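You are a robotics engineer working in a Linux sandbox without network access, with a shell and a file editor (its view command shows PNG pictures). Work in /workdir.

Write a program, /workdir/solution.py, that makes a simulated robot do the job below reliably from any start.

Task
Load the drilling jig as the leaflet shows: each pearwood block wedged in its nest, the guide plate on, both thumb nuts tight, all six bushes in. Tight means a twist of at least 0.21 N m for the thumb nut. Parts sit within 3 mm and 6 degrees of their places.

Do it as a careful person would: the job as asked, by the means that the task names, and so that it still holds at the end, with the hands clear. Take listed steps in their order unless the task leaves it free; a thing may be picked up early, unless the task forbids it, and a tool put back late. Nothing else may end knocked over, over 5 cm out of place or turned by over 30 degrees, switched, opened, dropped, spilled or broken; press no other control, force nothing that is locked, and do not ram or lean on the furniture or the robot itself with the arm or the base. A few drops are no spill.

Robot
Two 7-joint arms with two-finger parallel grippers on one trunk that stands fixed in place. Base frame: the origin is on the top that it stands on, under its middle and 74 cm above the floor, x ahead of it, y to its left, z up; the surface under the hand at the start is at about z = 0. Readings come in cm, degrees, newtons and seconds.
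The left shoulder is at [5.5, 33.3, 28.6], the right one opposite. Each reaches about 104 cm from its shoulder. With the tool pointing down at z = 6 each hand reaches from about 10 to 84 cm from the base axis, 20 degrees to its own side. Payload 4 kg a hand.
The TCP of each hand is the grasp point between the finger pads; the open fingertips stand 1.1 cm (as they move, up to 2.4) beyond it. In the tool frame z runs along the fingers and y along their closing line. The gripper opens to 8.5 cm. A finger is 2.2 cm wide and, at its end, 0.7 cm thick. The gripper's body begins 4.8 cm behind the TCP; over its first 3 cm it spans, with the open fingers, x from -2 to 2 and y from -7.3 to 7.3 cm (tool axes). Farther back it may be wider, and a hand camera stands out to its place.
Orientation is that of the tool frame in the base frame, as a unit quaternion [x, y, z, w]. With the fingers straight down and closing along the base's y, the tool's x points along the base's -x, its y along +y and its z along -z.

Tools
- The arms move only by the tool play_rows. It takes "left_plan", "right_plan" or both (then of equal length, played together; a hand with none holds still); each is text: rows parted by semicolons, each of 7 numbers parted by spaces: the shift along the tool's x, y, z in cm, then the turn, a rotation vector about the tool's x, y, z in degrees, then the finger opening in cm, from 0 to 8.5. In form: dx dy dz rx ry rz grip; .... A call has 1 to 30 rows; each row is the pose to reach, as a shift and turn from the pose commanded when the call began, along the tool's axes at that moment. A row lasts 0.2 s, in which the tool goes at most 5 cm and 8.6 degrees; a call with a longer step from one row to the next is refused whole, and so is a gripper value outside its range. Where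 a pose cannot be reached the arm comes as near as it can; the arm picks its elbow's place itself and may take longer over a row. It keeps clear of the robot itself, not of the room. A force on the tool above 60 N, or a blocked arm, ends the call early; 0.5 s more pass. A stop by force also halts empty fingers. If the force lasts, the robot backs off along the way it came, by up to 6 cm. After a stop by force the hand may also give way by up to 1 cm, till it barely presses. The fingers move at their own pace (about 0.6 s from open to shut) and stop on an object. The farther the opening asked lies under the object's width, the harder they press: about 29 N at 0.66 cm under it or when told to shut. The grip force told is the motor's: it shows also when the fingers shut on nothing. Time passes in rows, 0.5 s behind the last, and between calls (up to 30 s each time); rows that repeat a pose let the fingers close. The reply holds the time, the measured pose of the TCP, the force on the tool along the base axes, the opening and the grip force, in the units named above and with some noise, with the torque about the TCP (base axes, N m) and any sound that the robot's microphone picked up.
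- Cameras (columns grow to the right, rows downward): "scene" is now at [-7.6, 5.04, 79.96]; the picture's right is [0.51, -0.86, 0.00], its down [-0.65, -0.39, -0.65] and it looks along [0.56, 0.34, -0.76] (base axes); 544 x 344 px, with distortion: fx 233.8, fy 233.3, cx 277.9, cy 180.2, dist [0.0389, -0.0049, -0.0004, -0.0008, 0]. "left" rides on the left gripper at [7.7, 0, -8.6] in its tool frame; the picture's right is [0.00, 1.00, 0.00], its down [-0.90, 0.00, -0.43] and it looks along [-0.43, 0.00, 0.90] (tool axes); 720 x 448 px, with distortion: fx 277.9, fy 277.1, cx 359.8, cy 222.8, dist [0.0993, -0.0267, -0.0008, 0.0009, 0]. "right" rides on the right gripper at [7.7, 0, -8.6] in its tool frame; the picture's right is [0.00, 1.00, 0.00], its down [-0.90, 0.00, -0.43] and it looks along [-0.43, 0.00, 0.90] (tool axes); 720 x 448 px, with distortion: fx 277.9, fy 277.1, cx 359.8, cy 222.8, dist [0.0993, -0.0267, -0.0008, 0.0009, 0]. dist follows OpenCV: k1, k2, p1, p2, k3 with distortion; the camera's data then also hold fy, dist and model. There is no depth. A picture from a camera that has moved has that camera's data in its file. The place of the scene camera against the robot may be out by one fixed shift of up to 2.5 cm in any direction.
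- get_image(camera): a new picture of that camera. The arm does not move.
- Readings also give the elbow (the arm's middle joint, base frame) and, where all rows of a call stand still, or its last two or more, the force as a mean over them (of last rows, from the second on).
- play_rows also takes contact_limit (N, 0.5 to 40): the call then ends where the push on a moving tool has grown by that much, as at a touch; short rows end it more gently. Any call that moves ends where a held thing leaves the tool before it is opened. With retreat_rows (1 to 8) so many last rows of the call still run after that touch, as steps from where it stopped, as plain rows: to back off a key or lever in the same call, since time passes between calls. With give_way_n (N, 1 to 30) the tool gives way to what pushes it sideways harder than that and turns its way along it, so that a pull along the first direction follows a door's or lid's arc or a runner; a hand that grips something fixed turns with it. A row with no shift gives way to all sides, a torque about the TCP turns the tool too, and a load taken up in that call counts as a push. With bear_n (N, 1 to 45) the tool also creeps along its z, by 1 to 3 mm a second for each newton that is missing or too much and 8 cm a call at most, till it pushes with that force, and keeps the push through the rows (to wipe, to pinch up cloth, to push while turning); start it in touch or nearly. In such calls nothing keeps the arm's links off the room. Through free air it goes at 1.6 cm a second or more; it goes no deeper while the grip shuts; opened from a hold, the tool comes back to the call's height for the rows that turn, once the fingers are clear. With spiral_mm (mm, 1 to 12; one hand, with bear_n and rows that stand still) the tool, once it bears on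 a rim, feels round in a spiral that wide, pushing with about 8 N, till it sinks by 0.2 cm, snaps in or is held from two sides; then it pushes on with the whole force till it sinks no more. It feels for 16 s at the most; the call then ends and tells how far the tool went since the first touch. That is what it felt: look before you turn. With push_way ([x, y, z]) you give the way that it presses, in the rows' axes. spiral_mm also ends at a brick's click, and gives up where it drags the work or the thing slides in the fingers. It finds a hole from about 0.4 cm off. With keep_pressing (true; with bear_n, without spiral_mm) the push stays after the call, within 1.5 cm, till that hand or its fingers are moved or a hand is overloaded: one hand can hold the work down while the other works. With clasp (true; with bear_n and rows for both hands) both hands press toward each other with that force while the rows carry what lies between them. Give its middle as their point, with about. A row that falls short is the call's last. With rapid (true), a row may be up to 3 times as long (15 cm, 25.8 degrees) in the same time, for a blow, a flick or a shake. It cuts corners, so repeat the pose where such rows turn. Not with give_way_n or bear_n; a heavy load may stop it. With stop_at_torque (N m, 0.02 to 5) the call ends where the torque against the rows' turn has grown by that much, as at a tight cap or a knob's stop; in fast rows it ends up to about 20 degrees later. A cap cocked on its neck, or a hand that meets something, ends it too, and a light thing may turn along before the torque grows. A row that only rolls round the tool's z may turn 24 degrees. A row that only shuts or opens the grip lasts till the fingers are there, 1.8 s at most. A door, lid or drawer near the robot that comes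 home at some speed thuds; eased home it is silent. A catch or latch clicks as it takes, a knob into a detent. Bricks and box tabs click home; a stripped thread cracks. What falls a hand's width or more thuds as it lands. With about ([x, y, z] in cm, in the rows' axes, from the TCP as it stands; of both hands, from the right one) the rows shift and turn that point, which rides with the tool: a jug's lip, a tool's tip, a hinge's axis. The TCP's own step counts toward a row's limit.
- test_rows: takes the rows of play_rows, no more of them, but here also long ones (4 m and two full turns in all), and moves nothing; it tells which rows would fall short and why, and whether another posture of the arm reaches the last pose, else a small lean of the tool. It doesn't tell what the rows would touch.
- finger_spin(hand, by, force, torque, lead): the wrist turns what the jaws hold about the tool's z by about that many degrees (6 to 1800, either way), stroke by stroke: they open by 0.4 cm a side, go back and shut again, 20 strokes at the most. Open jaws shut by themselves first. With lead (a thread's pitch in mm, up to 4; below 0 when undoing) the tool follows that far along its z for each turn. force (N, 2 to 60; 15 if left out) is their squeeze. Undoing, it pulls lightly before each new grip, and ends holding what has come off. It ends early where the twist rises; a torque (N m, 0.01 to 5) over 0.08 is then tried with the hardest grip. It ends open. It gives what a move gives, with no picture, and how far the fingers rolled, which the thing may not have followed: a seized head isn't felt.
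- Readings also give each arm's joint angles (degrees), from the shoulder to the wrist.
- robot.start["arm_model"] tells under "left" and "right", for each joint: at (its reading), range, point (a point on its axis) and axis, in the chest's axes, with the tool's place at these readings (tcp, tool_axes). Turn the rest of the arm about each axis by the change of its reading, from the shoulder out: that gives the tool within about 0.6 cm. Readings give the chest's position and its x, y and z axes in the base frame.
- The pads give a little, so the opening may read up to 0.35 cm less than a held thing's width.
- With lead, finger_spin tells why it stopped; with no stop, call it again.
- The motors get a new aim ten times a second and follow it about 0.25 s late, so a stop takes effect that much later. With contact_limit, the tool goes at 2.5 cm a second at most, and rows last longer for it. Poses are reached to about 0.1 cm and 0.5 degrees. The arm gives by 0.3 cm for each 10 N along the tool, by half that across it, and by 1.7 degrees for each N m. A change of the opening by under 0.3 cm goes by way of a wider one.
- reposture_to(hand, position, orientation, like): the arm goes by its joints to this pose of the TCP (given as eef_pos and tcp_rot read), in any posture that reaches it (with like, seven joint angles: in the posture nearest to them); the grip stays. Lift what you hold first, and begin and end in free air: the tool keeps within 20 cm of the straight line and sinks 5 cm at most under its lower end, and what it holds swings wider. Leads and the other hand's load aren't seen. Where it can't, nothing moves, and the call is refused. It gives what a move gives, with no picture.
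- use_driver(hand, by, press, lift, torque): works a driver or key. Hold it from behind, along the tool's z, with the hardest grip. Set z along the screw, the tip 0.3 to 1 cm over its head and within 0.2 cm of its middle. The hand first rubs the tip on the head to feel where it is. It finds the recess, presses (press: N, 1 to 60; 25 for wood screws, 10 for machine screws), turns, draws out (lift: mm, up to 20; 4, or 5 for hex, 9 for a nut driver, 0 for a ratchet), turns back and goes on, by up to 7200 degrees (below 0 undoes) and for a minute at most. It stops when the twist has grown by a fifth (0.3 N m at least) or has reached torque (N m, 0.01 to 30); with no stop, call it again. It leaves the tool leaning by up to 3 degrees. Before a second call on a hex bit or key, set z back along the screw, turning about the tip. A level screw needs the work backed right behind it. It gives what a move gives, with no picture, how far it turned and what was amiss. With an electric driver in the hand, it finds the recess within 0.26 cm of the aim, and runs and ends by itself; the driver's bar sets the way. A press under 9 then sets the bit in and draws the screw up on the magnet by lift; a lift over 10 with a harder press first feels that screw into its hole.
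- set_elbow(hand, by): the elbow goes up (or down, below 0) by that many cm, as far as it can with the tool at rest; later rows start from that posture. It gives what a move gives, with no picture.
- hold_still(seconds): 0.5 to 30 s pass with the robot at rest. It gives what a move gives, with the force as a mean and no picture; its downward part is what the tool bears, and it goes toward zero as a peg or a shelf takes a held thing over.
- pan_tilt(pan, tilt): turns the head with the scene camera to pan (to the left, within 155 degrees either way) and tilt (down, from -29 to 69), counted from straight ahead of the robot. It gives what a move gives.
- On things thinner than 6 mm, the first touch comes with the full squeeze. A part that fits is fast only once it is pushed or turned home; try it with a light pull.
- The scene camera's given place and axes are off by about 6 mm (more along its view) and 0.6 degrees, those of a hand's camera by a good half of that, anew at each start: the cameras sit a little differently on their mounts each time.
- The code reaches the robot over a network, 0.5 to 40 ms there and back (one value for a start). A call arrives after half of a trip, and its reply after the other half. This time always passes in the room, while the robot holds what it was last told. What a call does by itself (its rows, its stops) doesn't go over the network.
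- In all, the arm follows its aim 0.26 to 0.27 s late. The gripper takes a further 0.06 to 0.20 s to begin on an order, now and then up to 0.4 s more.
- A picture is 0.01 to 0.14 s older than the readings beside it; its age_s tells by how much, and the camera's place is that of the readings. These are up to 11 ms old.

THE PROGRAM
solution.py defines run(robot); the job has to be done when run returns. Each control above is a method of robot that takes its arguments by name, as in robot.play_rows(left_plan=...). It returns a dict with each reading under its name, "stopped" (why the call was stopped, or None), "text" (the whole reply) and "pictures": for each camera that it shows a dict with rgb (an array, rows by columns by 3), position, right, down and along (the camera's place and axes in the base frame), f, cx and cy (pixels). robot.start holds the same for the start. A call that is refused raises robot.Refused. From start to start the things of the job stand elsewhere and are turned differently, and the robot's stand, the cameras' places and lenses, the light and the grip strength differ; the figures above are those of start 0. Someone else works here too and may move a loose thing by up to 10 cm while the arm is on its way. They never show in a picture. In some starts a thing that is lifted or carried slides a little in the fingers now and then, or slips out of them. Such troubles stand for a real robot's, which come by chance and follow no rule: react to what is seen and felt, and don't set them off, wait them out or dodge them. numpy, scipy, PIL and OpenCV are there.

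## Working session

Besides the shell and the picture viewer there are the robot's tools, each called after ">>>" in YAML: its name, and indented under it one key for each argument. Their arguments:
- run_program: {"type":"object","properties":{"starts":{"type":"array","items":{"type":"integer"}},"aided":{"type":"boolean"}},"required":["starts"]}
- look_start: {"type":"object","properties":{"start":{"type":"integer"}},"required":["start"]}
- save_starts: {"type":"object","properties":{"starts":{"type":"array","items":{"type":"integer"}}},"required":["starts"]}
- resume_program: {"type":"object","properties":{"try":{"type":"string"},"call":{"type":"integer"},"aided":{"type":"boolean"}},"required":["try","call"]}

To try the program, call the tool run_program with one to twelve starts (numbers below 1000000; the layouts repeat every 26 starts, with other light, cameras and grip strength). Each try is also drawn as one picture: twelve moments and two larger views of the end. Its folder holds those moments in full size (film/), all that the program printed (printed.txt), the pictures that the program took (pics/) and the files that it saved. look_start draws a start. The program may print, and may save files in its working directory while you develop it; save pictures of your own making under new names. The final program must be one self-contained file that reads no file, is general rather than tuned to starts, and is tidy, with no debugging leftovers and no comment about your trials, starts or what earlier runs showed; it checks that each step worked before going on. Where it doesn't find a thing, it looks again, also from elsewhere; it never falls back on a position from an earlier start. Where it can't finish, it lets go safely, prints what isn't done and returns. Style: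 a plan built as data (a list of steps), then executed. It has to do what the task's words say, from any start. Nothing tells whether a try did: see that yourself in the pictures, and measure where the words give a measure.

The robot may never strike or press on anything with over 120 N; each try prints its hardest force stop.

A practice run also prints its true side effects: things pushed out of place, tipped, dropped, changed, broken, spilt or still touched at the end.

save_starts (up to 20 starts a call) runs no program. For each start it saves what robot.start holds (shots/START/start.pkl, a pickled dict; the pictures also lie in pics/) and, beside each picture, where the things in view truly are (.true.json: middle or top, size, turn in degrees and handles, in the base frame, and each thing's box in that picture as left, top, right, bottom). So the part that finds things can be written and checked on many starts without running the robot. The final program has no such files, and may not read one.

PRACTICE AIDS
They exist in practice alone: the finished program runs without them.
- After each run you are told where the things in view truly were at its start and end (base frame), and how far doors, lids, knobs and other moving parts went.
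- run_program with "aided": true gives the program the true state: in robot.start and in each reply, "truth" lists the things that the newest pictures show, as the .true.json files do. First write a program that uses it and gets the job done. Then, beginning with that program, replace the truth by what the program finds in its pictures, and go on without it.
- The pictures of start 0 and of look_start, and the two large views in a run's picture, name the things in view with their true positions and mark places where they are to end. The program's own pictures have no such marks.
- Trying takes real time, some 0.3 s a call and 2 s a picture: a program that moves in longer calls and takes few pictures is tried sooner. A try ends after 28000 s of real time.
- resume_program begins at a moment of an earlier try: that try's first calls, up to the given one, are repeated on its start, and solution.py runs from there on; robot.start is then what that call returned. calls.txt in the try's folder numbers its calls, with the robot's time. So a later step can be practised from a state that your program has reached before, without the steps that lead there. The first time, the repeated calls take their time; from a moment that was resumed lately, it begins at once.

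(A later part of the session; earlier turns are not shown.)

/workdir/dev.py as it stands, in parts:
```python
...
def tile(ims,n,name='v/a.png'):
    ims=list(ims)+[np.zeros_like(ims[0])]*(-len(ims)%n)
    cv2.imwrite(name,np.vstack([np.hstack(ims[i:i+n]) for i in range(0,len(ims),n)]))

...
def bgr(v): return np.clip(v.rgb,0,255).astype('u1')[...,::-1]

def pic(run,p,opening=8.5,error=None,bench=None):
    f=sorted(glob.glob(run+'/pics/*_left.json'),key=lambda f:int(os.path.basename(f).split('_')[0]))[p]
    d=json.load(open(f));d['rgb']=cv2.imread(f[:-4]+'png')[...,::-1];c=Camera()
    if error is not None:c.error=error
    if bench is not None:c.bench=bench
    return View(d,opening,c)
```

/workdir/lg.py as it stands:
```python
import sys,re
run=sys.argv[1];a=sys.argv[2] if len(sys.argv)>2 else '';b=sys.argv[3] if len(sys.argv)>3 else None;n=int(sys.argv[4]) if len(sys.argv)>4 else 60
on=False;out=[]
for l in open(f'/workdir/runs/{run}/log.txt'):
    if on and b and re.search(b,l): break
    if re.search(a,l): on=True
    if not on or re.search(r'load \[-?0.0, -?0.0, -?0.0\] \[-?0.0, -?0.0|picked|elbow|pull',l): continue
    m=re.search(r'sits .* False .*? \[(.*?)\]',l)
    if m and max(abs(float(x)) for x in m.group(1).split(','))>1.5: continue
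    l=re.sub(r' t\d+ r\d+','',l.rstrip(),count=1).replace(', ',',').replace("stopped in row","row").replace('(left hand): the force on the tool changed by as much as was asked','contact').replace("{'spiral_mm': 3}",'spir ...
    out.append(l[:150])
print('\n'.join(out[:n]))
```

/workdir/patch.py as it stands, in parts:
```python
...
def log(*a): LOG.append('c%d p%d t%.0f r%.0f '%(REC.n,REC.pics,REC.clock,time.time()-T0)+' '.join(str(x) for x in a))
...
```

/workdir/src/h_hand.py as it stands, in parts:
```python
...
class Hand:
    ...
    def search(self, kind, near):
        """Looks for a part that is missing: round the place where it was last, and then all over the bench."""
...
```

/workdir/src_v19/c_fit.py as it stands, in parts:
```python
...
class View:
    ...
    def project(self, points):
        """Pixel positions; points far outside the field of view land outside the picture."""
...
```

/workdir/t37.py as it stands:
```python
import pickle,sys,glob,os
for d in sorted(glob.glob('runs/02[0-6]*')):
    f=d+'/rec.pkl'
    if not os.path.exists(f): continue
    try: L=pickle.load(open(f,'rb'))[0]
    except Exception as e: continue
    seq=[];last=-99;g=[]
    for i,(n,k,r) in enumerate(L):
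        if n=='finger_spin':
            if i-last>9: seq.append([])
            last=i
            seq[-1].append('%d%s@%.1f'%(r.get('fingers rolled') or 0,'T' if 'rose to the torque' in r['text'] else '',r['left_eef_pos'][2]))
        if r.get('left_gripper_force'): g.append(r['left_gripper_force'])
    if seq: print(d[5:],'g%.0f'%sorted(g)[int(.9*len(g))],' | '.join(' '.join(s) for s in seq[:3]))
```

>>> run_program:
  starts: [128,127,131,132,134,135,138,141]

```text
start 128: the program ran to its end; ended at 1901 s after 1113 calls; force stops 0; side effects: none; picture: runs/028_start128/film.png
truly, at the start (base frame, cm): pearwood block middle [35.5, 74.2, 2.3], turned -27.0 degrees; locking wedge middle [43.8, 80.1, 2.0], turned -121.0 degrees; pearwood block middle [5.5, 62.1, 1.3], turned -72.0 degrees; locking wedge middle [5.7, 80.9, 2.0], turned 100.0 degrees; pearwood block middle [17.7, 89.0, 1.3], turned -152.0 degrees; locking wedge middle [34.6, 69.3, 2.0], turned 162.0 degrees; pearwood block middle [16.5, 67.0, 2.3], turned -49.0 degrees; locking wedge middle [6.6, 47.8, 2.0], turned 146.0 degrees; guide plate middle [22.1, 46.0, 1.7], turned -90.0 degrees; small drill bush middle [38.5, 35.6, 0.8], turned 92.0 degrees; small drill bush middle [41.5, 35.4, 1.1], turned -158.0 degrees; small drill bush middle [41.8, 23.1, 1.1], turned -58.0 degrees; small drill bush middle [54.7, 14.5, 1.1], turned 96.0 degrees; large drill bush middle [14.4, 20.3, 1.1], turned -28.0 degrees; large drill bush middle [51.5, 20.0, 1.1], turned -17.0 degrees; thumb nut middle [23.6, 23.0, 2.6], turned -102.0 degrees
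truly, at the end (base frame, cm): pearwood block middle [33.0, 54.5, 3.5], turned 178.0 degrees; locking wedge middle [30.3, 49.3, 5.1], turned -90.0 degrees; pearwood block middle [33.1, 49.2, 4.4], turned 180.0 degrees; locking wedge middle [30.3, 42.7, 5.1], turned 90.0 degrees; pearwood block middle [33.0, 42.8, 4.4], turned 90.0 degrees; locking wedge middle [30.3, 37.5, 3.2], turned 90.0 degrees; pearwood block middle [33.0, 37.5, 3.5], turned -148.0 degrees; locking wedge middle [30.3, 54.5, 3.2], turned 90.0 degrees; guide plate middle [33.8, 46.1, 6.5], turned -90.0 degrees; small drill bush middle [33.7, 41.6, 7.0], turned 76.0 degrees; small drill bush middle [33.8, 48.0, 7.0], turned -72.0 degrees; small drill bush middle [33.7, 44.1, 7.0], turned -29.0 degrees; small drill bush middle [33.8, 50.5, 7.0], turned 143.0 degrees; large drill bush middle [33.8, 54.6, 7.0], turned 83.0 degrees; large drill bush middle [33.8, 37.5, 7.0], turned 29.0 degrees; thumb nut middle [33.8, 60.0, 7.7], turned -43.0 degrees
wedge 1 is not in its place
The jig is loaded.
calls 1113 pics 189 clock 1901 real 2103

start 127: the program ran to its end; ended at 1725 s after 996 calls; force stops 0; side effects: none; picture: runs/028_start127/film.png
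truly, at the start (base frame, cm): pearwood block middle [10.7, 62.2, 2.3], turned 5.0 degrees; locking wedge middle [42.6, 62.7, 2.0], turned -141.0 degrees; pearwood block middle [41.8, 48.7, 1.3], turned 32.0 degrees; locking wedge middle [43.1, 77.9, 2.0], turned 138.0 degrees; pearwood block middle [37.6, 74.7, 1.3], turned -13.0 degrees; locking wedge middle [30.9, 93.9, 2.0], turned -130.0 degrees; pearwood block middle [29.5, 72.3, 2.3], turned -28.0 degrees; locking wedge middle [27.8, 76.9, 2.0], turned 166.0 degrees; guide plate middle [22.1, 46.0, 1.7], turned -90.0 degrees; small drill bush middle [17.9, 16.9, 1.1], turned -175.0 degrees; small drill bush middle [41.4, 39.1, 1.1], turned 84.0 degrees; small drill bush middle [45.3, 28.1, 1.1], turned -64.0 degrees; small drill bush middle [17.0, 30.5, 1.1], turned 47.0 degrees; large drill bush middle [45.7, 23.2, 1.1], turned -166.0 degrees; large drill bush middle [41.2, 33.5, 1.1], turned 163.0 degrees; thumb nut middle [25.4, 21.1, 2.6], turned -111.0 degrees
truly, at the end (base frame, cm): pearwood block middle [33.0, 37.5, 3.5], turned -131.0 degrees; locking wedge middle [30.3, 49.2, 5.1], turned -90.0 degrees; pearwood block middle [33.0, 42.8, 4.4], turned -90.0 degrees; locking wedge middle [30.3, 37.4, 3.2], turned 90.0 degrees; pearwood block middle [33.1, 49.2, 4.4], turned -90.0 degrees; locking wedge middle [30.3, 54.5, 3.2], turned 90.0 degrees; pearwood block middle [33.0, 54.5, 3.5], turned -92.0 degrees; locking wedge middle [30.3, 42.8, 5.1], turned -90.0 degrees; guide plate middle [33.8, 46.0, 6.5], turned -90.0 degrees; small drill bush middle [33.8, 48.0, 7.0], turned 109.0 degrees; small drill bush middle [33.8, 44.1, 7.0], turned -49.0 degrees; small drill bush middle [33.8,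 41.6, 7.0], turned -161.0 degrees; large drill bush middle [33.9, 54.5, 7.0], turned -100.0 degrees; large drill bush middle [33.8, 37.5, 7.0], turned -148.0 degrees; thumb nut middle [33.8, 60.0, 7.7], turned -48.0 degrees; thumb nut middle [33.8, 32.0, 7.7], turned -46.0 degrees
block 3 is not in its place
The jig is loaded.
calls 996 pics 173 clock 1725 real 1897

start 131: the program ran to its end; ended at 2015 s after 1254 calls; force stops 0; side effects: none; picture: runs/028_start131/film.png
truly, at the start (base frame, cm): pearwood block middle [21.6, 74.1, 2.3], turned -9.0 degrees; locking wedge middle [46.2, 61.7, 2.0], turned -36.0 degrees; pearwood block middle [48.2, 72.0, 1.3], turned 9.0 degrees; locking wedge middle [48.3, 80.5, 2.0], turned -52.0 degrees; pearwood block middle [14.6, 78.8, 1.3], turned 152.0 degrees; locking wedge middle [25.9, 63.1, 1.2], turned 34.0 degrees; pearwood block middle [38.9, 66.7, 2.3], turned -66.0 degrees; locking wedge middle [26.7, 76.0, 2.0], turned 82.0 degrees; guide plate middle [22.1, 46.0, 1.7], turned -90.0 degrees; small drill bush middle [41.3, 33.7, 1.1], turned 138.0 degrees; small drill bush middle [27.8, 40.5, 1.9], turned 136.0 degrees; small drill bush middle [24.5, 28.5, 0.8], turned -180.0 degrees; small drill bush middle [14.5, 22.0, 1.1], turned -165.0 degrees; large drill bush middle [16.0, 42.5, 1.1], turned -161.0 degrees; large drill bush middle [9.8, 43.2, 1.1], turned 99.0 degrees; thumb nut middle [36.7, 23.5, 3.0], turned -90.0 degrees
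truly, at the end (base frame, cm): pearwood block middle [33.0, 37.5, 3.5], turned 11.0 degrees; locking wedge middle [30.3, 49.4, 5.1], turned 90.0 degrees; pearwood block middle [33.0, 42.8, 4.4], turned 0.0 degrees; locking wedge middle [30.3, 42.8, 5.1], turned -90.0 degrees; pearwood block middle [33.1, 49.2, 4.4], turned 90.0 degrees; locking wedge middle [30.3, 37.5, 3.2], turned 90.0 degrees; pearwood block middle [33.1, 54.5, 3.5], turned 13.0 degrees; locking wedge middle [30.3, 54.5, 3.2], turned 90.0 degrees; guide plate middle [33.8, 46.0, 6.5], turned -90.0 degrees; small drill bush middle [33.7, 47.9, 7.0], turned -134.0 degrees; small drill bush middle [33.8, 50.4, 7.0], turned 169.0 degrees; small drill bush middle [33.8, 41.5, 7.0], turned -16.0 degrees; small drill bush middle [33.8, 44.0, 7.0], turned -121.0 degrees; large drill bush middle [33.7, 54.4, 7.0], turned -137.0 degrees; large drill bush middle [33.8, 37.5, 7.0], turned 72.0 degrees; thumb nut middle [33.8, 32.0, 7.7], turned -90.0 degrees
wedge 2: the wedge is not between the fingers as it should be
small bush 4: the small bush is not between the fingers as it should be
large bush 2: the large bush is not between the fingers as it should be
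The jig is loaded.
calls 1254 pics 232 clock 2015 real 2253

start 132: the program ran to its end; ended at 1641 s after 950 calls; force stops 0; side effects: none; picture: runs/028_start132/film.png
truly, at the start (base frame, cm): pearwood block middle [9.5, 68.5, 2.3], turned -29.0 degrees; locking wedge middle [21.3, 69.2, 2.0], turned -142.0 degrees; pearwood block middle [9.2, 78.3, 1.3], turned -19.0 degrees; locking wedge middle [30.9, 66.6, 2.0], turned 148.0 degrees; pearwood block middle [28.8, 99.0, 1.3], turned 42.0 degrees; locking wedge middle [17.5, 67.8, 2.0], turned -108.0 degrees; pearwood block middle [38.2, 66.9, 2.3], turned -69.0 degrees; locking wedge middle [32.9, 78.2, 2.0], turned -158.0 degrees; guide plate middle [22.1, 46.0, 1.7], turned -90.0 degrees; small drill bush middle [13.2, 57.6, 1.1], turned 76.0 degrees; small drill bush middle [21.0, 27.2, 1.1], turned 167.0 degrees; small drill bush middle [11.4, 44.4, 1.1], turned -93.0 degrees; small drill bush middle [41.7, 27.8, 1.1], turned -1.0 degrees; large drill bush middle [40.1, 58.7, 1.1], turned -75.0 degrees; large drill bush middle [29.7, 30.1, 1.9], turned -52.0 degrees; thumb nut middle [36.7, 23.5, 3.0], turned -90.0 degrees
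truly, at the end (base frame, cm): pearwood block middle [33.0, 37.5, 3.5], turned -124.0 degrees; locking wedge middle [30.3, 54.5, 3.2], turned 90.0 degrees; pearwood block middle [33.0, 49.2, 4.4], turned -90.0 degrees; locking wedge middle [30.3, 37.5, 3.2], turned 90.0 degrees; pearwood block middle [33.0, 42.8, 4.4], turned 0.0 degrees; locking wedge middle [30.3, 49.2, 5.1], turned -90.0 degrees; pearwood block middle [33.0, 54.5, 3.5], turned 168.0 degrees; locking wedge middle [30.2, 42.8, 5.1], turned -90.0 degrees; guide plate middle [33.8, 46.0, 6.5], turned -90.0 degrees; small drill bush middle [33.8, 50.4, 7.0], turned 30.0 degrees; small drill bush middle [33.8, 48.0, 7.0], turned -73.0 degrees; small drill bush middle [33.8, 41.5, 7.0], turned -58.0 degrees; small drill bush middle [33.8, 44.0, 7.0], turned 28.0 degrees; large drill bush middle [33.8, 37.5, 7.0], turned -60.0 degrees; large drill bush middle [33.8, 54.5, 7.0], turned -26.0 degrees; thumb nut middle [33.8, 32.0, 7.7], turned -89.0 degrees
The jig is loaded.
calls 950 pics 177 clock 1641 real 1877

start 134: the program ran to its end; ended at 2177 s after 1304 calls; force stops 0; side effects: none; picture: runs/028_start134/film.png
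truly, at the start (base frame, cm): pearwood block middle [9.9, 64.4, 2.3], turned -20.0 degrees; locking wedge middle [50.6, 69.9, 2.0], turned 88.0 degrees; pearwood block middle [39.1, 87.6, 1.3], turned -89.0 degrees; locking wedge middle [39.4, 61.4, 2.0], turned 168.0 degrees; pearwood block middle [28.8, 97.9, 1.3], turned -62.0 degrees; locking wedge middle [18.6, 91.9, 1.2], turned -41.0 degrees; pearwood block middle [31.2, 66.8, 2.3], turned -34.0 degrees; locking wedge middle [20.5, 74.5, 2.0], turned 42.0 degrees; guide plate middle [22.1, 46.0, 1.7], turned -90.0 degrees; small drill bush middle [50.1, 19.6, 1.1], turned 51.0 degrees; small drill bush middle [40.2, 29.6, 1.1], turned 104.0 degrees; small drill bush middle [43.3, 37.4, 1.1], turned -48.0 degrees; small drill bush middle [15.0, 30.1, 1.1], turned -79.0 degrees; large drill bush middle [42.4, 23.6, 1.1], turned -118.0 degrees; large drill bush middle [7.4, 41.1, 1.1], turned -66.0 degrees; thumb nut middle [28.5, 23.2, 2.6], turned -88.0 degrees
truly, at the end (base frame, cm): pearwood block middle [33.1, 54.5, 3.5], turned -1.0 degrees; locking wedge middle [30.3, 49.3, 5.1], turned 90.0 degrees; pearwood block middle [33.0, 49.2, 4.4], turned 180.0 degrees; locking wedge middle [30.3, 54.5, 3.2], turned -90.0 degrees; pearwood block middle [33.0, 42.8, 4.4], turned -90.0 degrees; locking wedge middle [30.3, 37.5, 3.2], turned -90.0 degrees; pearwood block middle [33.0, 37.5, 3.5], turned 41.0 degrees; locking wedge middle [30.3, 42.9, 5.1], turned 90.0 degrees; guide plate middle [33.8, 46.0, 6.5], turned -90.0 degrees; small drill bush middle [33.8, 44.0, 7.0], turned 82.0 degrees; small drill bush middle [33.9, 50.5, 7.0], turned 134.0 degrees; small drill bush middle [33.8, 47.9, 7.0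], turned 29.0 degrees; small drill bush middle [33.8, 41.5, 7.0], turned -137.0 degrees; large drill bush middle [33.8, 54.5, 7.0], turned 11.0 degrees; large drill bush middle [33.8, 37.5, 7.0], turned -90.0 degrees; thumb nut middle [33.8, 60.0, 7.7], turned -47.0 degrees
guide plate: the plate is not between the fingers as it should be
small bush 3: the small bush is not between the fingers as it should be
The jig is loaded.
calls 1304 pics 228 clock 2177 real 2478

start 135: the program ran to its end; ended at 1897 s after 1108 calls; force stops 0; side effects: none; picture: runs/028_start135/film.png
truly, at the start (base frame, cm): pearwood block middle [12.6, 72.9, 2.3], turned -18.0 degrees; locking wedge middle [33.2, 66.9, 1.2], turned 41.0 degrees; pearwood block middle [15.0, 87.5, 1.3], turned 81.0 degrees; locking wedge middle [42.1, 78.8, 2.0], turned -6.0 degrees; pearwood block middle [16.1, 62.8, 1.3], turned 6.0 degrees; locking wedge middle [31.7, 74.9, 2.0], turned -163.0 degrees; pearwood block middle [37.6, 68.4, 2.3], turned -78.0 degrees; locking wedge middle [25.2, 91.0, 2.0], turned -121.0 degrees; guide plate middle [22.1, 46.0, 1.7], turned -90.0 degrees; small drill bush middle [7.2, 15.1, 1.1], turned -122.0 degrees; small drill bush middle [42.5, 19.9, 1.1], turned -82.0 degrees; small drill bush middle [40.2, 39.1, 1.1], turned -103.0 degrees; small drill bush middle [15.4, 21.0, 1.1], turned 0.0 degrees; large drill bush middle [12.3, 47.6, 1.1], turned 66.0 degrees; large drill bush middle [44.7, 27.8, 1.1], turned 6.0 degrees; thumb nut middle [27.3, 20.2, 2.6], turned -103.0 degrees
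truly, at the end (base frame, cm): pearwood block middle [33.0, 37.5, 3.5], turned -12.0 degrees; locking wedge middle [30.3, 37.5, 3.2], turned -90.0 degrees; pearwood block middle [33.0, 42.8, 4.4], turned 0.0 degrees; locking wedge middle [30.3, 42.8, 5.1], turned 90.0 degrees; pearwood block middle [33.1, 49.2, 4.4], turned 180.0 degrees; locking wedge middle [30.3, 54.5, 3.2], turned 90.0 degrees; pearwood block middle [33.1, 54.5, 3.5], turned -38.0 degrees; locking wedge middle [30.3, 49.2, 5.1], turned -90.0 degrees; guide plate middle [33.7, 46.0, 6.5], turned -90.0 degrees; small drill bush middle [33.8, 44.1, 7.0], turned -53.0 degrees; small drill bush middle [33.7, 41.5, 7.0], turned -28.0 degrees; small drill bush middle [33.7, 47.9, 7.0], turned 125.0 degrees; large drill bush middle [33.8, 54.5, 7.0], turned 47.0 degrees; large drill bush middle [33.7, 37.5, 7.0], turned 51.0 degrees; thumb nut middle [33.8, 60.0, 7.7], turned -45.0 degrees; thumb nut middle [33.8, 32.0, 7.7], turned -95.0 degrees
block 2 is not in its place
block 3: the block has moved
large bush 1: the large bush is not between the fingers as it should be
The jig is loaded.
calls 1108 pics 202 clock 1897 real 2140

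start 138: the program ran to its end; ended at 1700 s after 998 calls; force stops 0; side effects: none; picture: runs/028_start138/film.png
truly, at the start (base frame, cm): pearwood block middle [11.4, 63.7, 2.3], turned -21.0 degrees; locking wedge middle [40.0, 86.8, 2.0], turned 1.0 degrees; pearwood block middle [7.1, 70.6, 1.3], turned 50.0 degrees; locking wedge middle [29.0, 68.5, 2.0], turned 77.0 degrees; pearwood block middle [36.5, 95.5, 1.3], turned -89.0 degrees; locking wedge middle [20.8, 74.6, 2.0], turned -108.0 degrees; pearwood block middle [24.2, 68.1, 2.3], turned -60.0 degrees; locking wedge middle [44.8, 57.9, 2.0], turned -82.0 degrees; guide plate middle [22.1, 46.0, 1.7], turned -90.0 degrees; small drill bush middle [23.0, 27.0, 1.1], turned 148.0 degrees; small drill bush middle [31.9, 32.4, 1.9], turned -164.0 degrees; small drill bush middle [18.3, 21.5, 1.1], turned -30.0 degrees; small drill bush middle [44.0, 50.2, 1.1], turned 106.0 degrees; large drill bush middle [43.2, 35.1, 1.1], turned 56.0 degrees; large drill bush middle [44.4, 28.5, 1.1], turned 132.0 degrees; thumb nut middle [31.4, 23.6, 2.1], turned -104.0 degrees
truly, at the end (base frame, cm): pearwood block middle [33.1, 54.5, 3.5], turned -29.0 degrees; locking wedge middle [30.3, 49.2, 5.1], turned 90.0 degrees; pearwood block middle [33.0, 42.8, 4.4], turned 0.0 degrees; locking wedge middle [30.3, 37.4, 3.2], turned 90.0 degrees; pearwood block middle [33.1, 49.2, 4.4], turned 180.0 degrees; locking wedge middle [30.3, 54.5, 3.2], turned -90.0 degrees; pearwood block middle [33.0, 37.5, 3.5], turned 10.0 degrees; locking wedge middle [30.3, 42.8, 5.1], turned -90.0 degrees; guide plate middle [33.8, 46.0, 6.5], turned -90.0 degrees; small drill bush middle [33.8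, 44.0, 7.0], turned -165.0 degrees; small drill bush middle [33.8, 48.0, 7.0], turned 3.0 degrees; small drill bush middle [33.8, 41.5, 7.0], turned 166.0 degrees; large drill bush middle [33.8, 37.4, 7.0], turned 101.0 degrees; large drill bush middle [33.8, 54.5, 7.0], turned 177.0 degrees; thumb nut middle [33.8, 32.0, 7.7], turned -113.0 degrees; thumb nut middle [33.8, 60.0, 7.7], turned 2.0 degrees
The jig is loaded.
calls 998 pics 176 clock 1700 real 1933

start 141: the program ran to its end; ended at 2111 s after 1282 calls; force stops 0; side effects: none; picture: runs/028_start141/film.png
truly, at the start (base frame, cm): pearwood block middle [22.0, 78.3, 2.3], turned 12.0 degrees; locking wedge middle [9.1, 90.6, 2.0], turned 159.0 degrees; pearwood block middle [36.5, 84.2, 1.3], turned -65.0 degrees; locking wedge middle [25.9, 57.6, 1.3], turned 90.0 degrees; pearwood block middle [43.1, 61.2, 1.3], turned 153.0 degrees; locking wedge middle [18.6, 91.1, 2.0], turned 42.0 degrees; pearwood block middle [43.1, 76.5, 2.3], turned -27.0 degrees; guide plate middle [22.1, 56.0, 1.7], turned -90.0 degrees; small drill bush middle [26.5, 41.2, 1.1], turned -93.0 degrees; small drill bush middle [44.6, 43.5, 1.1], turned 67.0 degrees; small drill bush middle [42.8, 67.3, 1.1], turned 36.0 degrees; small drill bush middle [38.3, 53.8, 1.1], turned -78.0 degrees; large drill bush middle [36.8, 41.3, 1.9], turned -170.0 degrees; large drill bush middle [13.1, 22.3, 1.1], turned 14.0 degrees; thumb nut middle [36.8, 33.5, 3.0], turned -107.0 degrees; thumb nut middle [26.6, 29.7, 2.6], turned -125.0 degrees
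truly, at the end (base frame, cm): pearwood block middle [33.0, 47.5, 3.5], turned -57.0 degrees; locking wedge middle [30.3, 47.4, 3.2], turned 90.0 degrees; pearwood block middle [33.1, 59.2, 4.4], turned -90.0 degrees; pearwood block middle [33.1, 52.8, 4.4], turned 90.0 degrees; locking wedge middle [30.3, 52.7, 5.1], turned 90.0 degrees; locking wedge middle [30.3, 59.1, 5.1], turned -90.0 degrees; guide plate middle [33.8, 56.0, 6.5], turned -90.0 degrees; small drill bush middle [33.9, 51.6, 7.0], turned -32.0 degrees; small drill bush middle [33.8, 57.9, 7.0], turned 126.0 degrees; small drill bush middle [33.9, 54.1, 7.0], turned -47.0 degrees; large drill bush middle [33.8, 47.5, 7.0], turned 103.0 degrees; thumb nut middle [33.8, 42.0, 7.7], turned -121.0 degrees; leaflet middle [60.4, 49.4, 13.3], turned -89.0 degrees; holly pipe stem middle [30.9, -31.5, 0.5], turned 9.0 degrees; redheart pipe stem middle [31.6, -38.0, 0.5], turned -5.0 degrees; wax cake middle [22.8, -31.0, 1.5], turned -4.0 degrees
block 1: the block is not between the fingers as it should be
wedge 1 is not in its place
The jig is loaded.
calls 1282 pics 232 clock 2111 real 2402
```

View /workdir/runs/028_start141/film.png

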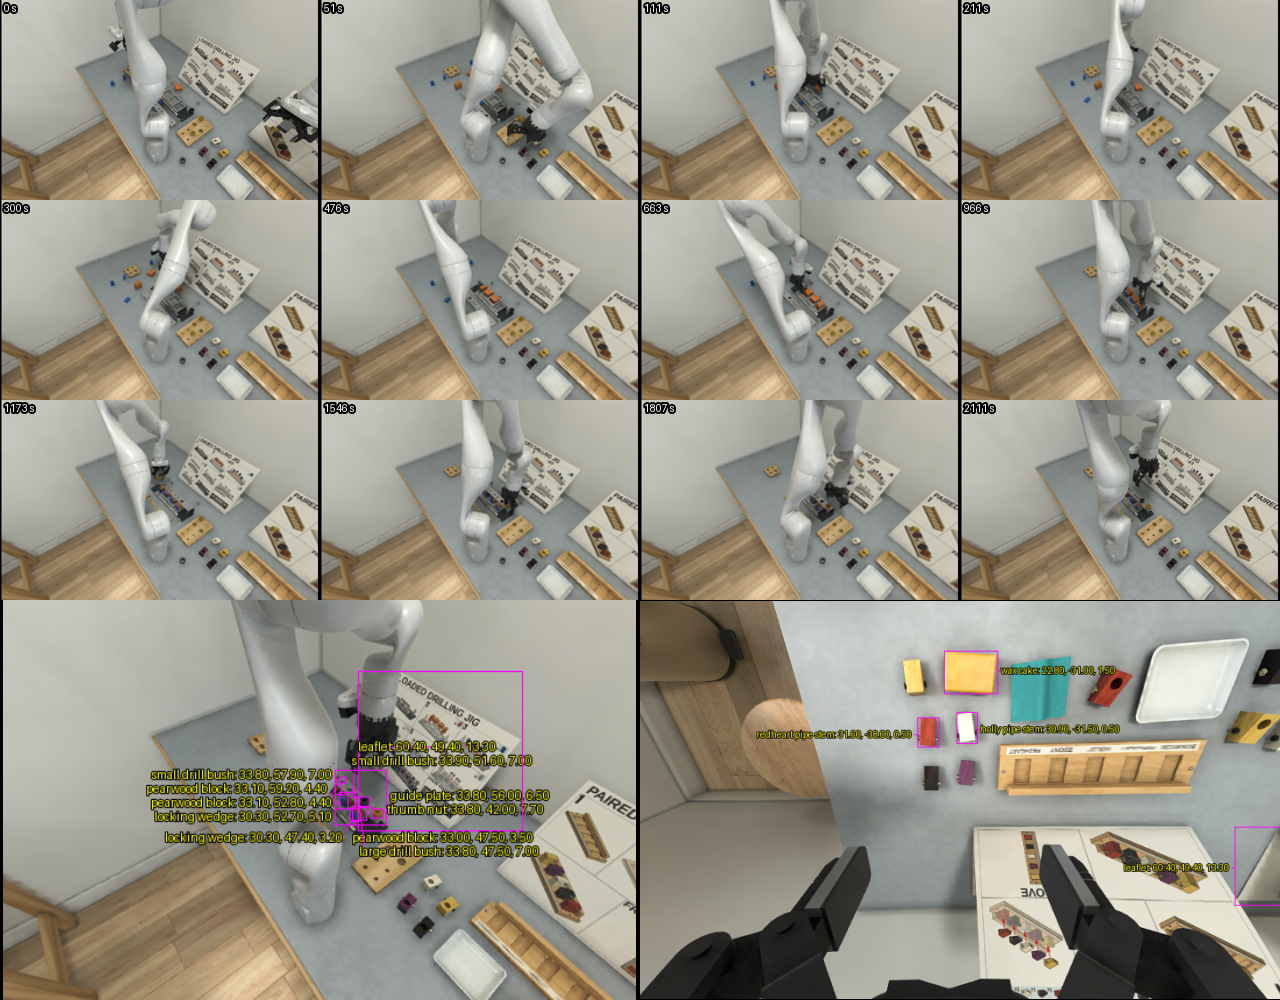

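```bash
cd /workdir; python3 lg.py 028_start128 '== wedge 1' '== wedge 2' 30; echo; python3 lg.py 028_start141 '== wedge 1' '== wedge 2' 40; echo;  python3 lg.py 028_start127 '== block 3' '== block 4' 30; echo; python3 lg.py 028_start135 '== block 2' '== block 4' 50; sed -i 's/02\[0-6\]\*/%s*/; s/glob.glob(\(.runs.%s\*.\))/glob.glob(\1%sys.argv[1])/' t37.py; python3 t37.py 028
```

```text
c242 p55 == wedge 1
c249 p57 inspect wedge 2 [6.71,47.82,2.0] 0.43
c251 p57 grip wedge lean 20>20 w 2.4 3.6 held [0.3,0.0,2.2] to [10.0,72.0,2.0]
c270 p59 let go [0.02,-0.02,0.11]
c273 p59 == wedge 1
c279 p61 inspect wedge 2 [10.06,72.08,2.0] 0.46
c281 p61 grip wedge lean 0>0 w 2.4 3.6 held [0.9,-0.0,3.22] to [30.4,54.5,3.2]
c304 p63 sink [-0.03,0.11,0.57]
c305 p63   press 6 spiral [28.94,54.39,6.29] [-1.8,-3.3,6.2]  []
c308 p63 let go [-0.41,-0.03,-0.27]
c321 p65 sits wedge 1 False 0.62 155 [-0.11,-0.0,0.06] t8
c329 p67 sits wedge 1 False 0.6 322 [-0.13,0.0,0.06] t8
c330 p67 == wedge 1
c330 p67 == check
c349 p73 sits block 1 True 0.68 256 [-0.06,0.05,0.09] t1
c357 p75 inspect wedge 2 [30.27,54.49,3.2] 0.41
c357 p75 sits wedge 1 False 0.41 487 [-0.13,0.02,0.0] t9
c359 p75 grip wedge lean 1>10 w 2.4 3.6 held [0.9,0.0,3.72] to [25.0,70.5,2.0]
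c374 p77 let go [0.1,0.06,-0.04]
c377 p77 == wedge 1
c383 p79 inspect wedge 2 [25.08,70.54,2.0] 0.42
c385 p79 grip wedge lean 0>0 w 2.4 3.6 held [0.9,0.0,3.22] to [30.4,54.5,3.2]
c408 p81 sink [-0.0,-0.1,-0.0]
c411 p81 let go [0.11,-0.01,-0.23]
c424 p83 sits wedge 1 True 0.67 102 [-0.01,-0.0,-0.07] t2

c356 p83 == wedge 1
c371 p88 inspect wedge 5 [10.65,72.91,0.57] 0.45
c373 p88   unreachable [16.9,79.4,2.7] [107.0,42.0,3.0,-50.0,2.0,-92.0] left hand would fall short: row 22,23,24 (row 22: joint 6,7 at its end (1 is a
c375 p88 grip wedge lean 43>50 w 2.4 3.6 held [0.9,0.0,2.12] to [19.0,80.0,2.0]
c390 p90 load [-0.6,0.0,0.5] [0.0,0.0,0.0]
c391 p90 let go [-0.0,-0.13,-0.27]
c395 p90 == wedge 1
c402 p92 inspect wedge 2 [18.82,79.95,1.79] 0.42
c404 p92 grip wedge lean 2>0 w 2.4 3.6 held [0.9,-0.0,3.22] to [30.4,64.4,3.2]
c427 p94 sink [-0.04,0.02,0.85]
c428 p94   press 6 spiral [29.34,64.29,6.17] [2.0,3.4,4.4]  []
c431 p94 let go [-0.11,-0.0,-0.28]
c444 p96 sits wedge 1 False 0.54 88 [-0.08,0.05,-0.21] t10
c452 p98 sits wedge 1 False 0.54 208 [-0.07,-0.01,-0.11] t5
c453 p98 == wedge 1
c453 p98 == check
c472 p104 sits block 1 True 0.54 309 [-0.07,0.04,0.05] t1
c492 p109 inspect wedge 5 [30.34,64.32,3.21] 0.39
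c492 p109 sits wedge 1 True 0.39 389 [-0.08,-0.06,0.01] t5

c168 p45 == block 3
c177 p47 inspect block 2 [41.8,48.69,1.3] 0.55
c179 p47 grip block lean 0>0 w 4.5 5.7 held [0.0,0.0,2.32] to [33.2,42.8,4.4]
c197 p49 sink [-0.02,0.04,1.15]
c198 p49   press 6 spiral [32.29,42.82,6.69] [-4.5,-10.1,7.8]  []
c201 p49 let go [-0.04,-0.0,0.02]
c210 p51 sits block 3 False 0.73 152 [-0.05,0.09,0.29] t6
c216 p53 sits block 3 False 0.68 307 [-0.05,0.09,0.29] t6
c216 p53 == block 3
c222 p55 inspect block 2 [33.11,42.94,4.73] 0.56
c222 p55 sits block 3 False 0.56 343 [-0.05,0.13,0.33] t6
c224 p55 grip block lean 6>0 w 4.5 5.7 held [0.0,0.0,2.32] to [33.2,42.8,4.4]
c242 p57 sink [0.02,-0.0,0.19]
c245 p57 let go [0.05,0.0,0.22]
c254 p59 sits block 3 True 0.71 151 [-0.07,0.03,0.03] t1

c115 p37 == block 2
c122 p39 inspect block 2 [16.13,62.76,1.4] 0.62
c124 p39 grip block lean 1>0 w 4.5 5.7 held [0.0,0.0,2.45] to [33.2,49.2,4.4]
c137 p41 sink [-0.04,0.02,1.19]
c138 p41   press 6 spiral [32.11,49.17,6.95] [1.5,-3.5,8.6]  []
c141 p41 let go [-0.51,0.0,0.14]
c150 p43 sits block 2 False 0.53 171 [-0.46,0.05,0.09] t1
c156 p45 sits block 2 False 0.72 343 [-0.5,0.03,0.06] t0
c156 p45 == block 2
c162 p47 inspect block 2 [32.64,49.18,4.4] 0.55
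c162 p47 sits block 2 False 0.55 419 [-0.51,0.01,0.0] t0
c164 p47 grip block lean 0>0 w 4.5 5.7 held [0.0,0.0,2.45] to [33.2,49.2,4.4]
c177 p49 sink [-0.04,0.03,1.13]
c178 p49   press 6 spiral [32.67,49.12,6.83] [-0.7,3.6,4.3]  []
c181 p49 let go [0.06,-0.06,0.04]
c190 p51 sits block 2 True 0.78 151 [-0.05,-0.07,0.07] t0
c190 p51 == block 3
c197 p53 inspect block 2 [15.06,87.51,1.3] 0.58
c199 p53 grip block lean 0>0 w 4.5 5.7 held [0.0,0.0,2.45] to [33.1,42.8,4.4]
c202 p54   ! grasp the block has moved
c202 p54   ! pick_up the block has moved
c202 p54   ! install the block has moved
c203 p54 == block 3
c218 p59 inspect block 0 [15.06,87.51,1.3] 0.58
c218 p59 search block [15.05658297 87.5098856   1.30001245]
c239 p66 inspect block 2 [17.24,95.66,1.3] 0.56
c239 p66 found [17.24,95.66,1.3]
c245 p68 inspect block 2 [17.28,95.62,1.3] 0.61
c247 p68 grip block lean 0>0 w 4.5 5.7 held [0.0,-0.0,2.45] to [33.1,42.8,4.4]
c260 p70 sink [-0.03,-0.03,0.11]
c263 p70 let go [0.02,0.02,0.12]
c272 p72 sits block 3 True 0.77 152 [0.0,0.06,0.06] t2
028_start127 g30 720@10.4 720@9.7 720@9.7 11T@9.9 22T@9.9 | 720@10.4 720@9.6 720@9.5 21T@9.8 1T@10.0
028_start128 g20 720@10.2 720@9.6 720@9.5 2T@9.9 283T@10.1 | 720@10.5 720@9.7 720@9.8 55T@9.8 130T@9.9
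028_start131 g39 720@10.4 720@9.7 720@9.7 45T@9.9 2T@10.0 | 720@10.3 720@9.7 720@9.8 21T@10.0 1T@9.9
028_start132 g24 720@10.3 720@9.6 720@9.7 11T@9.7 44T@9.9 | 720@10.2 720@9.6 720@9.5 21T@9.8 1T@9.8
028_start134 g21 720@10.3 720@9.6 720@9.7 11T@9.7 38T@9.7 | 720@10.3 720@9.6 720@9.7 94T@10.0 360@10.3 38T@9.9
028_start135 g29 720@10.2 720@9.5 720@9.6 1T@9.8 22T@9.8 | 720@10.2 720@9.7 720@9.8 27T@9.8 1T@9.7
028_start138 g37 720@10.3 720@9.7 720@9.5 10T@9.8 1T@9.8 | 720@10.6 720@10.2 720@9.9 2T@10.2 28T@10.3
028_start141 g21 720@10.0 720@9.8 720@9.5 45T@9.9 2T@9.8 | 720@10.3 720@9.6 720@9.8 45T@9.9 11T@10.0
```

```bash
cd /workdir && cat > t40.py <<'E'
import re,glob,sys
for kind in sys.argv[2:]:
  for f in sorted(glob.glob('runs/%s*/log.txt'%sys.argv[1])):
    cur=None;out=[]
    for l in open(f):
        m=re.search(r'grip (.*?) lean (\d+)>(\d+) .* held \[(.*?),',l)
        if m: cur=dict(k=m[1],lean=m[3],h=m[4],s='',sp='')
        if not cur or cur['k']!=kind: continue
        m=re.search(r'sink \[(.*?)\]',l)
        if m: cur['s']=m[1].split(', ')[2]
        if 'spiral' in l: cur['sp']='S'
        m=re.search(r'let go \[(.*?)\]',l)
        if m: cur['lg']=m[1].split(', ')[0]
        m=re.search(r'sits .* (\d) (True|False) .* t(\d+)',l)
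        if m and cur['s']: out.append('%s:%s%s x%s t%s%s'%(m[1],cur['s'],cur['sp'],cur.get('lg'),m[3],'' if m[2]=='True' else '!'));cur=None
    print(f[5:-8],' | '.join(out))
E
python3 t40.py '02[368]' wedge
```

```text
023_start10 1:-0.02 x0.03 t2 | 2:-0.07 x0.01 t2 | 3:-0.03 x0.04 t2 | 4:-0.02 x0.0 t2
023_start17 1:0.02 x-0.02 t2 | 2:-0.01 x-0.01 t1 | 3:0.26 x-0.01 t2 | 4:0.04 x0.0 t2
023_start18 1:-0.08 x0.06 t3 | 2:-0.01 x0.04 t2 | 3:-0.0 x0.02 t2 | 4:-0.01 x0.07 t4
023_start20 1:0.03 x0.03 t1 | 2:-0.05 x0.02 t1 | 3:-0.01 x0.01 t1 | 4:0.3 x0.05 t1
023_start25 1:-0.02 x0.03 t2 | 2:0.0 x0.05 t1 | 3:0.0 x0.02 t2 | 4:0.0 x0.01 t2
023_start6 1:0.96S x-0.06 t3 | 2:0.09 x-0.01 t1 | 3:-0.06 x-0.02 t2 | 4:0.35S x-0.11 t1
023_start7 1:0.06 x0.04 t1 | 2:0.15 x0.05 t1 | 3:0.01 x-0.0 t2 | 4:0.02 x-0.05 t1 | 1:0.67S x-0.06 t1
023_start9 1:-0.01 x-0.02 t2 | 2:-0.03 x0.05 t3 | 3:0.89S x0.03 t2 | 4:-0.0 x0.03 t2!
026_start104 1:0.12 x0.04 t2 | 2:0.01 x0.05 t2 | 3:0.08 x0.07 t3 | 4:0.08 x-0.0 t3
026_start107 1:-0.01 x-0.01 t1 | 2:-0.02 x-0.0 t1 | 3:0.02 x0.02 t1 | 4:-0.01 x0.01 t2
026_start111 1:-0.01 x0.04 t2 | 2:0.0 x0.0 t0 | 3:-0.01 x-0.02 t1 | 4:0.0 x0.03 t1
026_start116 1:-0.02 x0.07 t1 | 2:0.03 x0.03 t2 | 3:0.56S x0.01 t2 | 4:0.13 x0.07 t1
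026_start118 1:-0.11 x0.03 t1 | 2:-0.02 x0.03 t1 | 3:0.0 x0.03 t2 | 4:0.04 x-0.0 t2
026_start121 1:0.04 x0.05 t1 | 2:0.0 x-0.02 t1 | 3:-0.04 x0.02 t1 | 4:-0.05 x-0.07 t1
026_start127 
026_start128 1:0.03 x0.07 t1 | 2:0.65S x0.02 t1 | 3:0.25 x0.06 t2 | 4:-0.02 x0.12 t4
028_start127 1:0.15 x0.06 t5! | 2:-0.04 x-0.01 t2 | 3:0.01 x-0.01 t3 | 4:0.43S x0.07 t5!
028_start128 1:0.57S x-0.41 t8! | 1:-0.0 x0.11 t2 | 2:0.34 x0.03 t2 | 3:0.01 x0.02 t3 | 4:-0.01 x0.07 t2
028_start131 1:-0.0 x-0.02 t3 | 2:1.05S x0.03 t1 | 3:0.0 x0.01 t1 | 4:-0.02 x-0.02 t2
028_start132 1:0.01 x0.04 t2 | 2:0.0 x0.02 t1 | 3:0.06 x-0.01 t1 | 4:-0.02 x0.01 t8!
028_start134 1:-0.02 x0.1 t6! | 2:0.0 x0.05 t2 | 3:0.31 x0.04 t3 | 4:0.02 x0.04 t7!
028_start135 1:-0.04 x0.01 t1 | 2:-0.01 x0.0 t1 | 3:-0.01 x-0.0 t1 | 4:0.29 x-0.02 t2
028_start138 1:-0.02 x-0.07 t2 | 2:-0.03 x0.01 t1 | 3:-0.02 x0.04 t0 | 4:0.03 x0.05 t1
028_start141 1:0.85S x-0.11 t10! | 2:-0.01 x-0.02 t3 | 3:0.57S x-0.05 t2 | 4:0.17 x-0.02 t4!
```

```bash
cd /workdir && python3 - <<'E'
from dev import *
r='runs/028_start141'
ims=[]
for p in (95,96,97,98,105,106,107,108):
    v=pic(r,p);u=v.project(np.array([30.4,64.5,3.6])).astype(int);ims.append(cv2.resize(np.pad(bgr(v),((80,80),(80,80),(0,0)))[u[1]:u[1]+160,u[0]:u[0]+160],None,fx=2.3,fy=2.3,interpolation=cv2.INTER_CUBIC))
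tile(ims,4)
E
```

```text
(no output)
```

View /workdir/v/a.png

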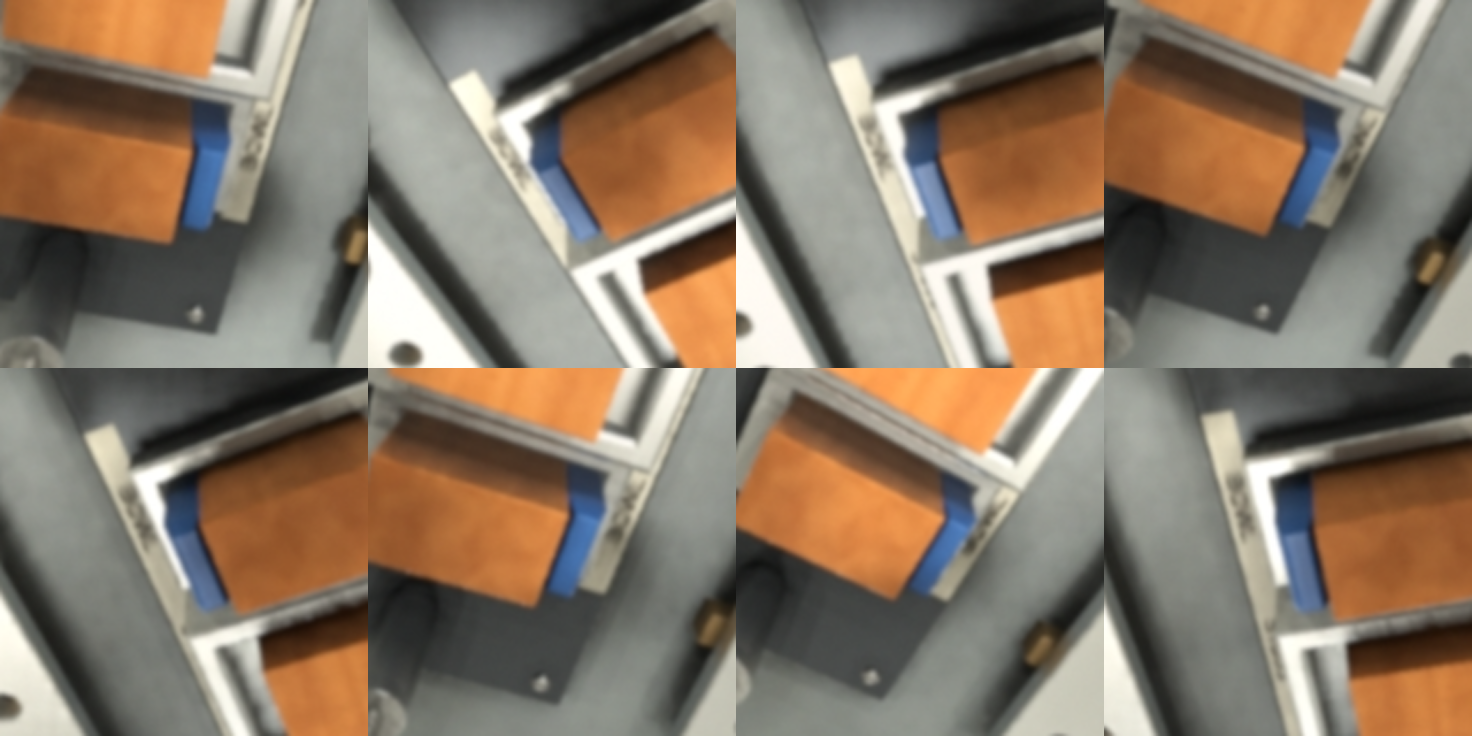

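```bash
cd /workdir && for s in 127 132 134 141 128; do grep -h -E "mount|sits wedge" runs/028_start$s/log.txt | sed -E 's/ t[0-9]+ r[0-9]+//; s/, /,/g' | cut -c1-110; echo; done; grep -h mount runs/026_start12[78]/log.txt
```

```text
c77 p31 mount [-0.48,0.34,-0.36] [-0.3,-0.49,-0.37] jig [33.84,46.0,-0.0] -0.01
c337 p71 sits wedge 1 False 0.62 140 [-0.08,0.15,0.1] t5 
c345 p73 sits wedge 1 True 0.61 275 [-0.04,0.08,0.08] t2 
c391 p79 sits wedge 2 True 0.65 167 [-0.01,-0.03,-0.04] t2 
c431 p85 sits wedge 3 True 0.62 150 [0.03,-0.0,-0.05] t3 
c477 p91 sits wedge 4 False 0.63 141 [-0.1,-0.02,0.0] t5 
c485 p93 sits wedge 4 True 0.57 290 [-0.03,-0.1,-0.0] t1 
c504 p99 sits wedge 1 True 0.65 223 [-0.07,0.03,-0.07] t1 
c504 p99 sits wedge 2 True 0.61 324 [-0.03,-0.02,0.04] t2 
c504 p99 sits wedge 3 True 0.65 305 [-0.03,0.05,0.06] t1 
c504 p99 sits wedge 4 True 0.63 226 [-0.03,-0.09,-0.01] t2 

c77 p31 mount [-0.1,0.18,-0.07] [-0.36,0.32,0.29] jig [33.87,45.92,-0.0] -0.02
c316 p73 sits wedge 1 True 0.67 117 [-0.07,0.02,0.0] t2 
c353 p79 sits wedge 2 True 0.66 166 [-0.04,-0.05,-0.02] t1 
c390 p85 sits wedge 3 True 0.65 155 [-0.08,-0.03,-0.03] t1 
c434 p91 sits wedge 4 False 0.65 126 [-0.13,0.16,-0.0] t8 
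c442 p93 sits wedge 4 True 0.56 270 [-0.04,0.01,0.0] t2 
c461 p99 sits wedge 1 True 0.61 208 [-0.15,0.06,-0.07] t3 
c461 p99 sits wedge 2 True 0.62 318 [-0.08,-0.09,0.05] t2 
c461 p99 sits wedge 3 True 0.62 311 [-0.11,0.02,0.05] t2 
c461 p99 sits wedge 4 True 0.6 225 [-0.08,-0.02,-0.04] t3 

c77 p31 mount [-0.29,0.11,0.23] [0.4,-0.03,0.0] jig [33.73,46.07,-0.0] -0.03
c305 p61 sits wedge 1 False 0.63 129 [-0.09,0.22,0.18] t6 
c313 p63 sits wedge 1 True 0.6 271 [-0.07,0.02,0.04] t1 
c364 p69 sits wedge 2 True 0.61 165 [-0.04,0.08,-0.01] t2 
c401 p75 sits wedge 3 True 0.61 154 [0.04,0.04,-0.01] t3 
c525 p92 sits wedge 4 False 0.7 136 [-0.14,0.11,0.06] t7 
c533 p94 sits wedge 4 True 0.62 270 [-0.06,-0.0,0.01] t3 
c553 p100 sits wedge 1 True 0.66 194 [-0.01,0.08,-0.02] t2 
c553 p100 sits wedge 2 True 0.58 325 [-0.04,0.1,0.03] t1 
c553 p100 sits wedge 3 True 0.67 300 [-0.06,0.09,0.05] t1 
c553 p100 sits wedge 4 True 0.62 231 [-0.07,-0.05,-0.01] t1 
c629 p120 sits wedge 1 True 0.63 227 [-0.09,0.04,-0.01] t1 
c629 p120 sits wedge 2 True 0.62 316 [-0.07,0.03,0.12] t2 
c629 p120 sits wedge 3 True 0.67 299 [-0.07,0.09,0.11] t1 
c629 p120 sits wedge 4 True 0.59 214 [-0.09,-0.05,-0.16] t2 

c76 p31 mount [-0.21,0.5,-0.17] [-0.09,-0.31,0.18] jig [33.88,55.89,-0.0] 0.03
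c444 p96 sits wedge 1 False 0.54 88 [-0.08,0.05,-0.21] t10 
c452 p98 sits wedge 1 False 0.54 208 [-0.07,-0.01,-0.11] t5 
c492 p109 sits wedge 1 True 0.39 389 [-0.08,-0.06,0.01] t5 
c550 p118 sits wedge 2 True 0.53 152 [-0.2,-0.02,-0.12] t3 
c599 p127 sits wedge 3 True 0.5 162 [-0.1,-0.07,-0.03] t2 
c641 p133 sits wedge 4 False 0.68 131 [-0.18,0.15,-0.26] t4 
c649 p135 sits wedge 4 True 0.52 277 [-0.02,-0.02,-0.11] t2 
c668 p141 sits wedge 1 False 0.47 210 [0.02,-0.08,-0.25] t3 
c676 p143 sits wedge 1 True 0.52 105 [-0.07,-0.09,-0.11] t4 
c676 p143 sits wedge 2 True 0.54 294 [-0.03,0.01,0.03] t2 
c676 p143 sits wedge 3 True 0.62 292 [-0.03,-0.1,0.03] t1 
c676 p143 sits wedge 4 True 0.56 261 [-0.12,-0.03,-0.04] t3 

c77 p31 mount [-0.25,0.18,-0.1] [0.12,-0.17,0.03] jig [33.87,45.98,-0.0] 0.12
c321 p65 sits wedge 1 False 0.62 155 [-0.11,-0.0,0.06] t8 
c329 p67 sits wedge 1 False 0.6 322 [-0.13,0.0,0.06] t8 
c357 p75 sits wedge 1 False 0.41 487 [-0.13,0.02,0.0] t9 
c424 p83 sits wedge 1 True 0.67 102 [-0.01,-0.0,-0.07] t2 
c468 p89 sits wedge 2 True 0.62 165 [-0.03,0.03,-0.05] t2 
c513 p95 sits wedge 3 True 0.57 165 [0.01,-0.18,-0.03] t3 
c555 p101 sits wedge 4 True 0.64 158 [-0.12,0.06,-0.05] t2 
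c573 p107 sits wedge 1 True 0.54 213 [-0.03,0.05,-0.09] t0 
c573 p107 sits wedge 2 True 0.56 323 [-0.04,0.04,0.07] t3 
c573 p107 sits wedge 3 True 0.6 307 [-0.08,-0.13,0.04] t2 
c573 p107 sits wedge 4 True 0.51 233 [-0.12,-0.0,-0.04] t2 

c78 p31 t128 r298 mount [-0.0, 0.21, -0.3] [-0.43, -0.75, 0.13] jig [34.1, 45.79, -0.0] -0.54
c78 p31 t129 r307 mount [-0.27, 0.18, -0.12] [0.08, -0.1, 0.13] jig [33.86, 45.98, -0.0] -0.03
```

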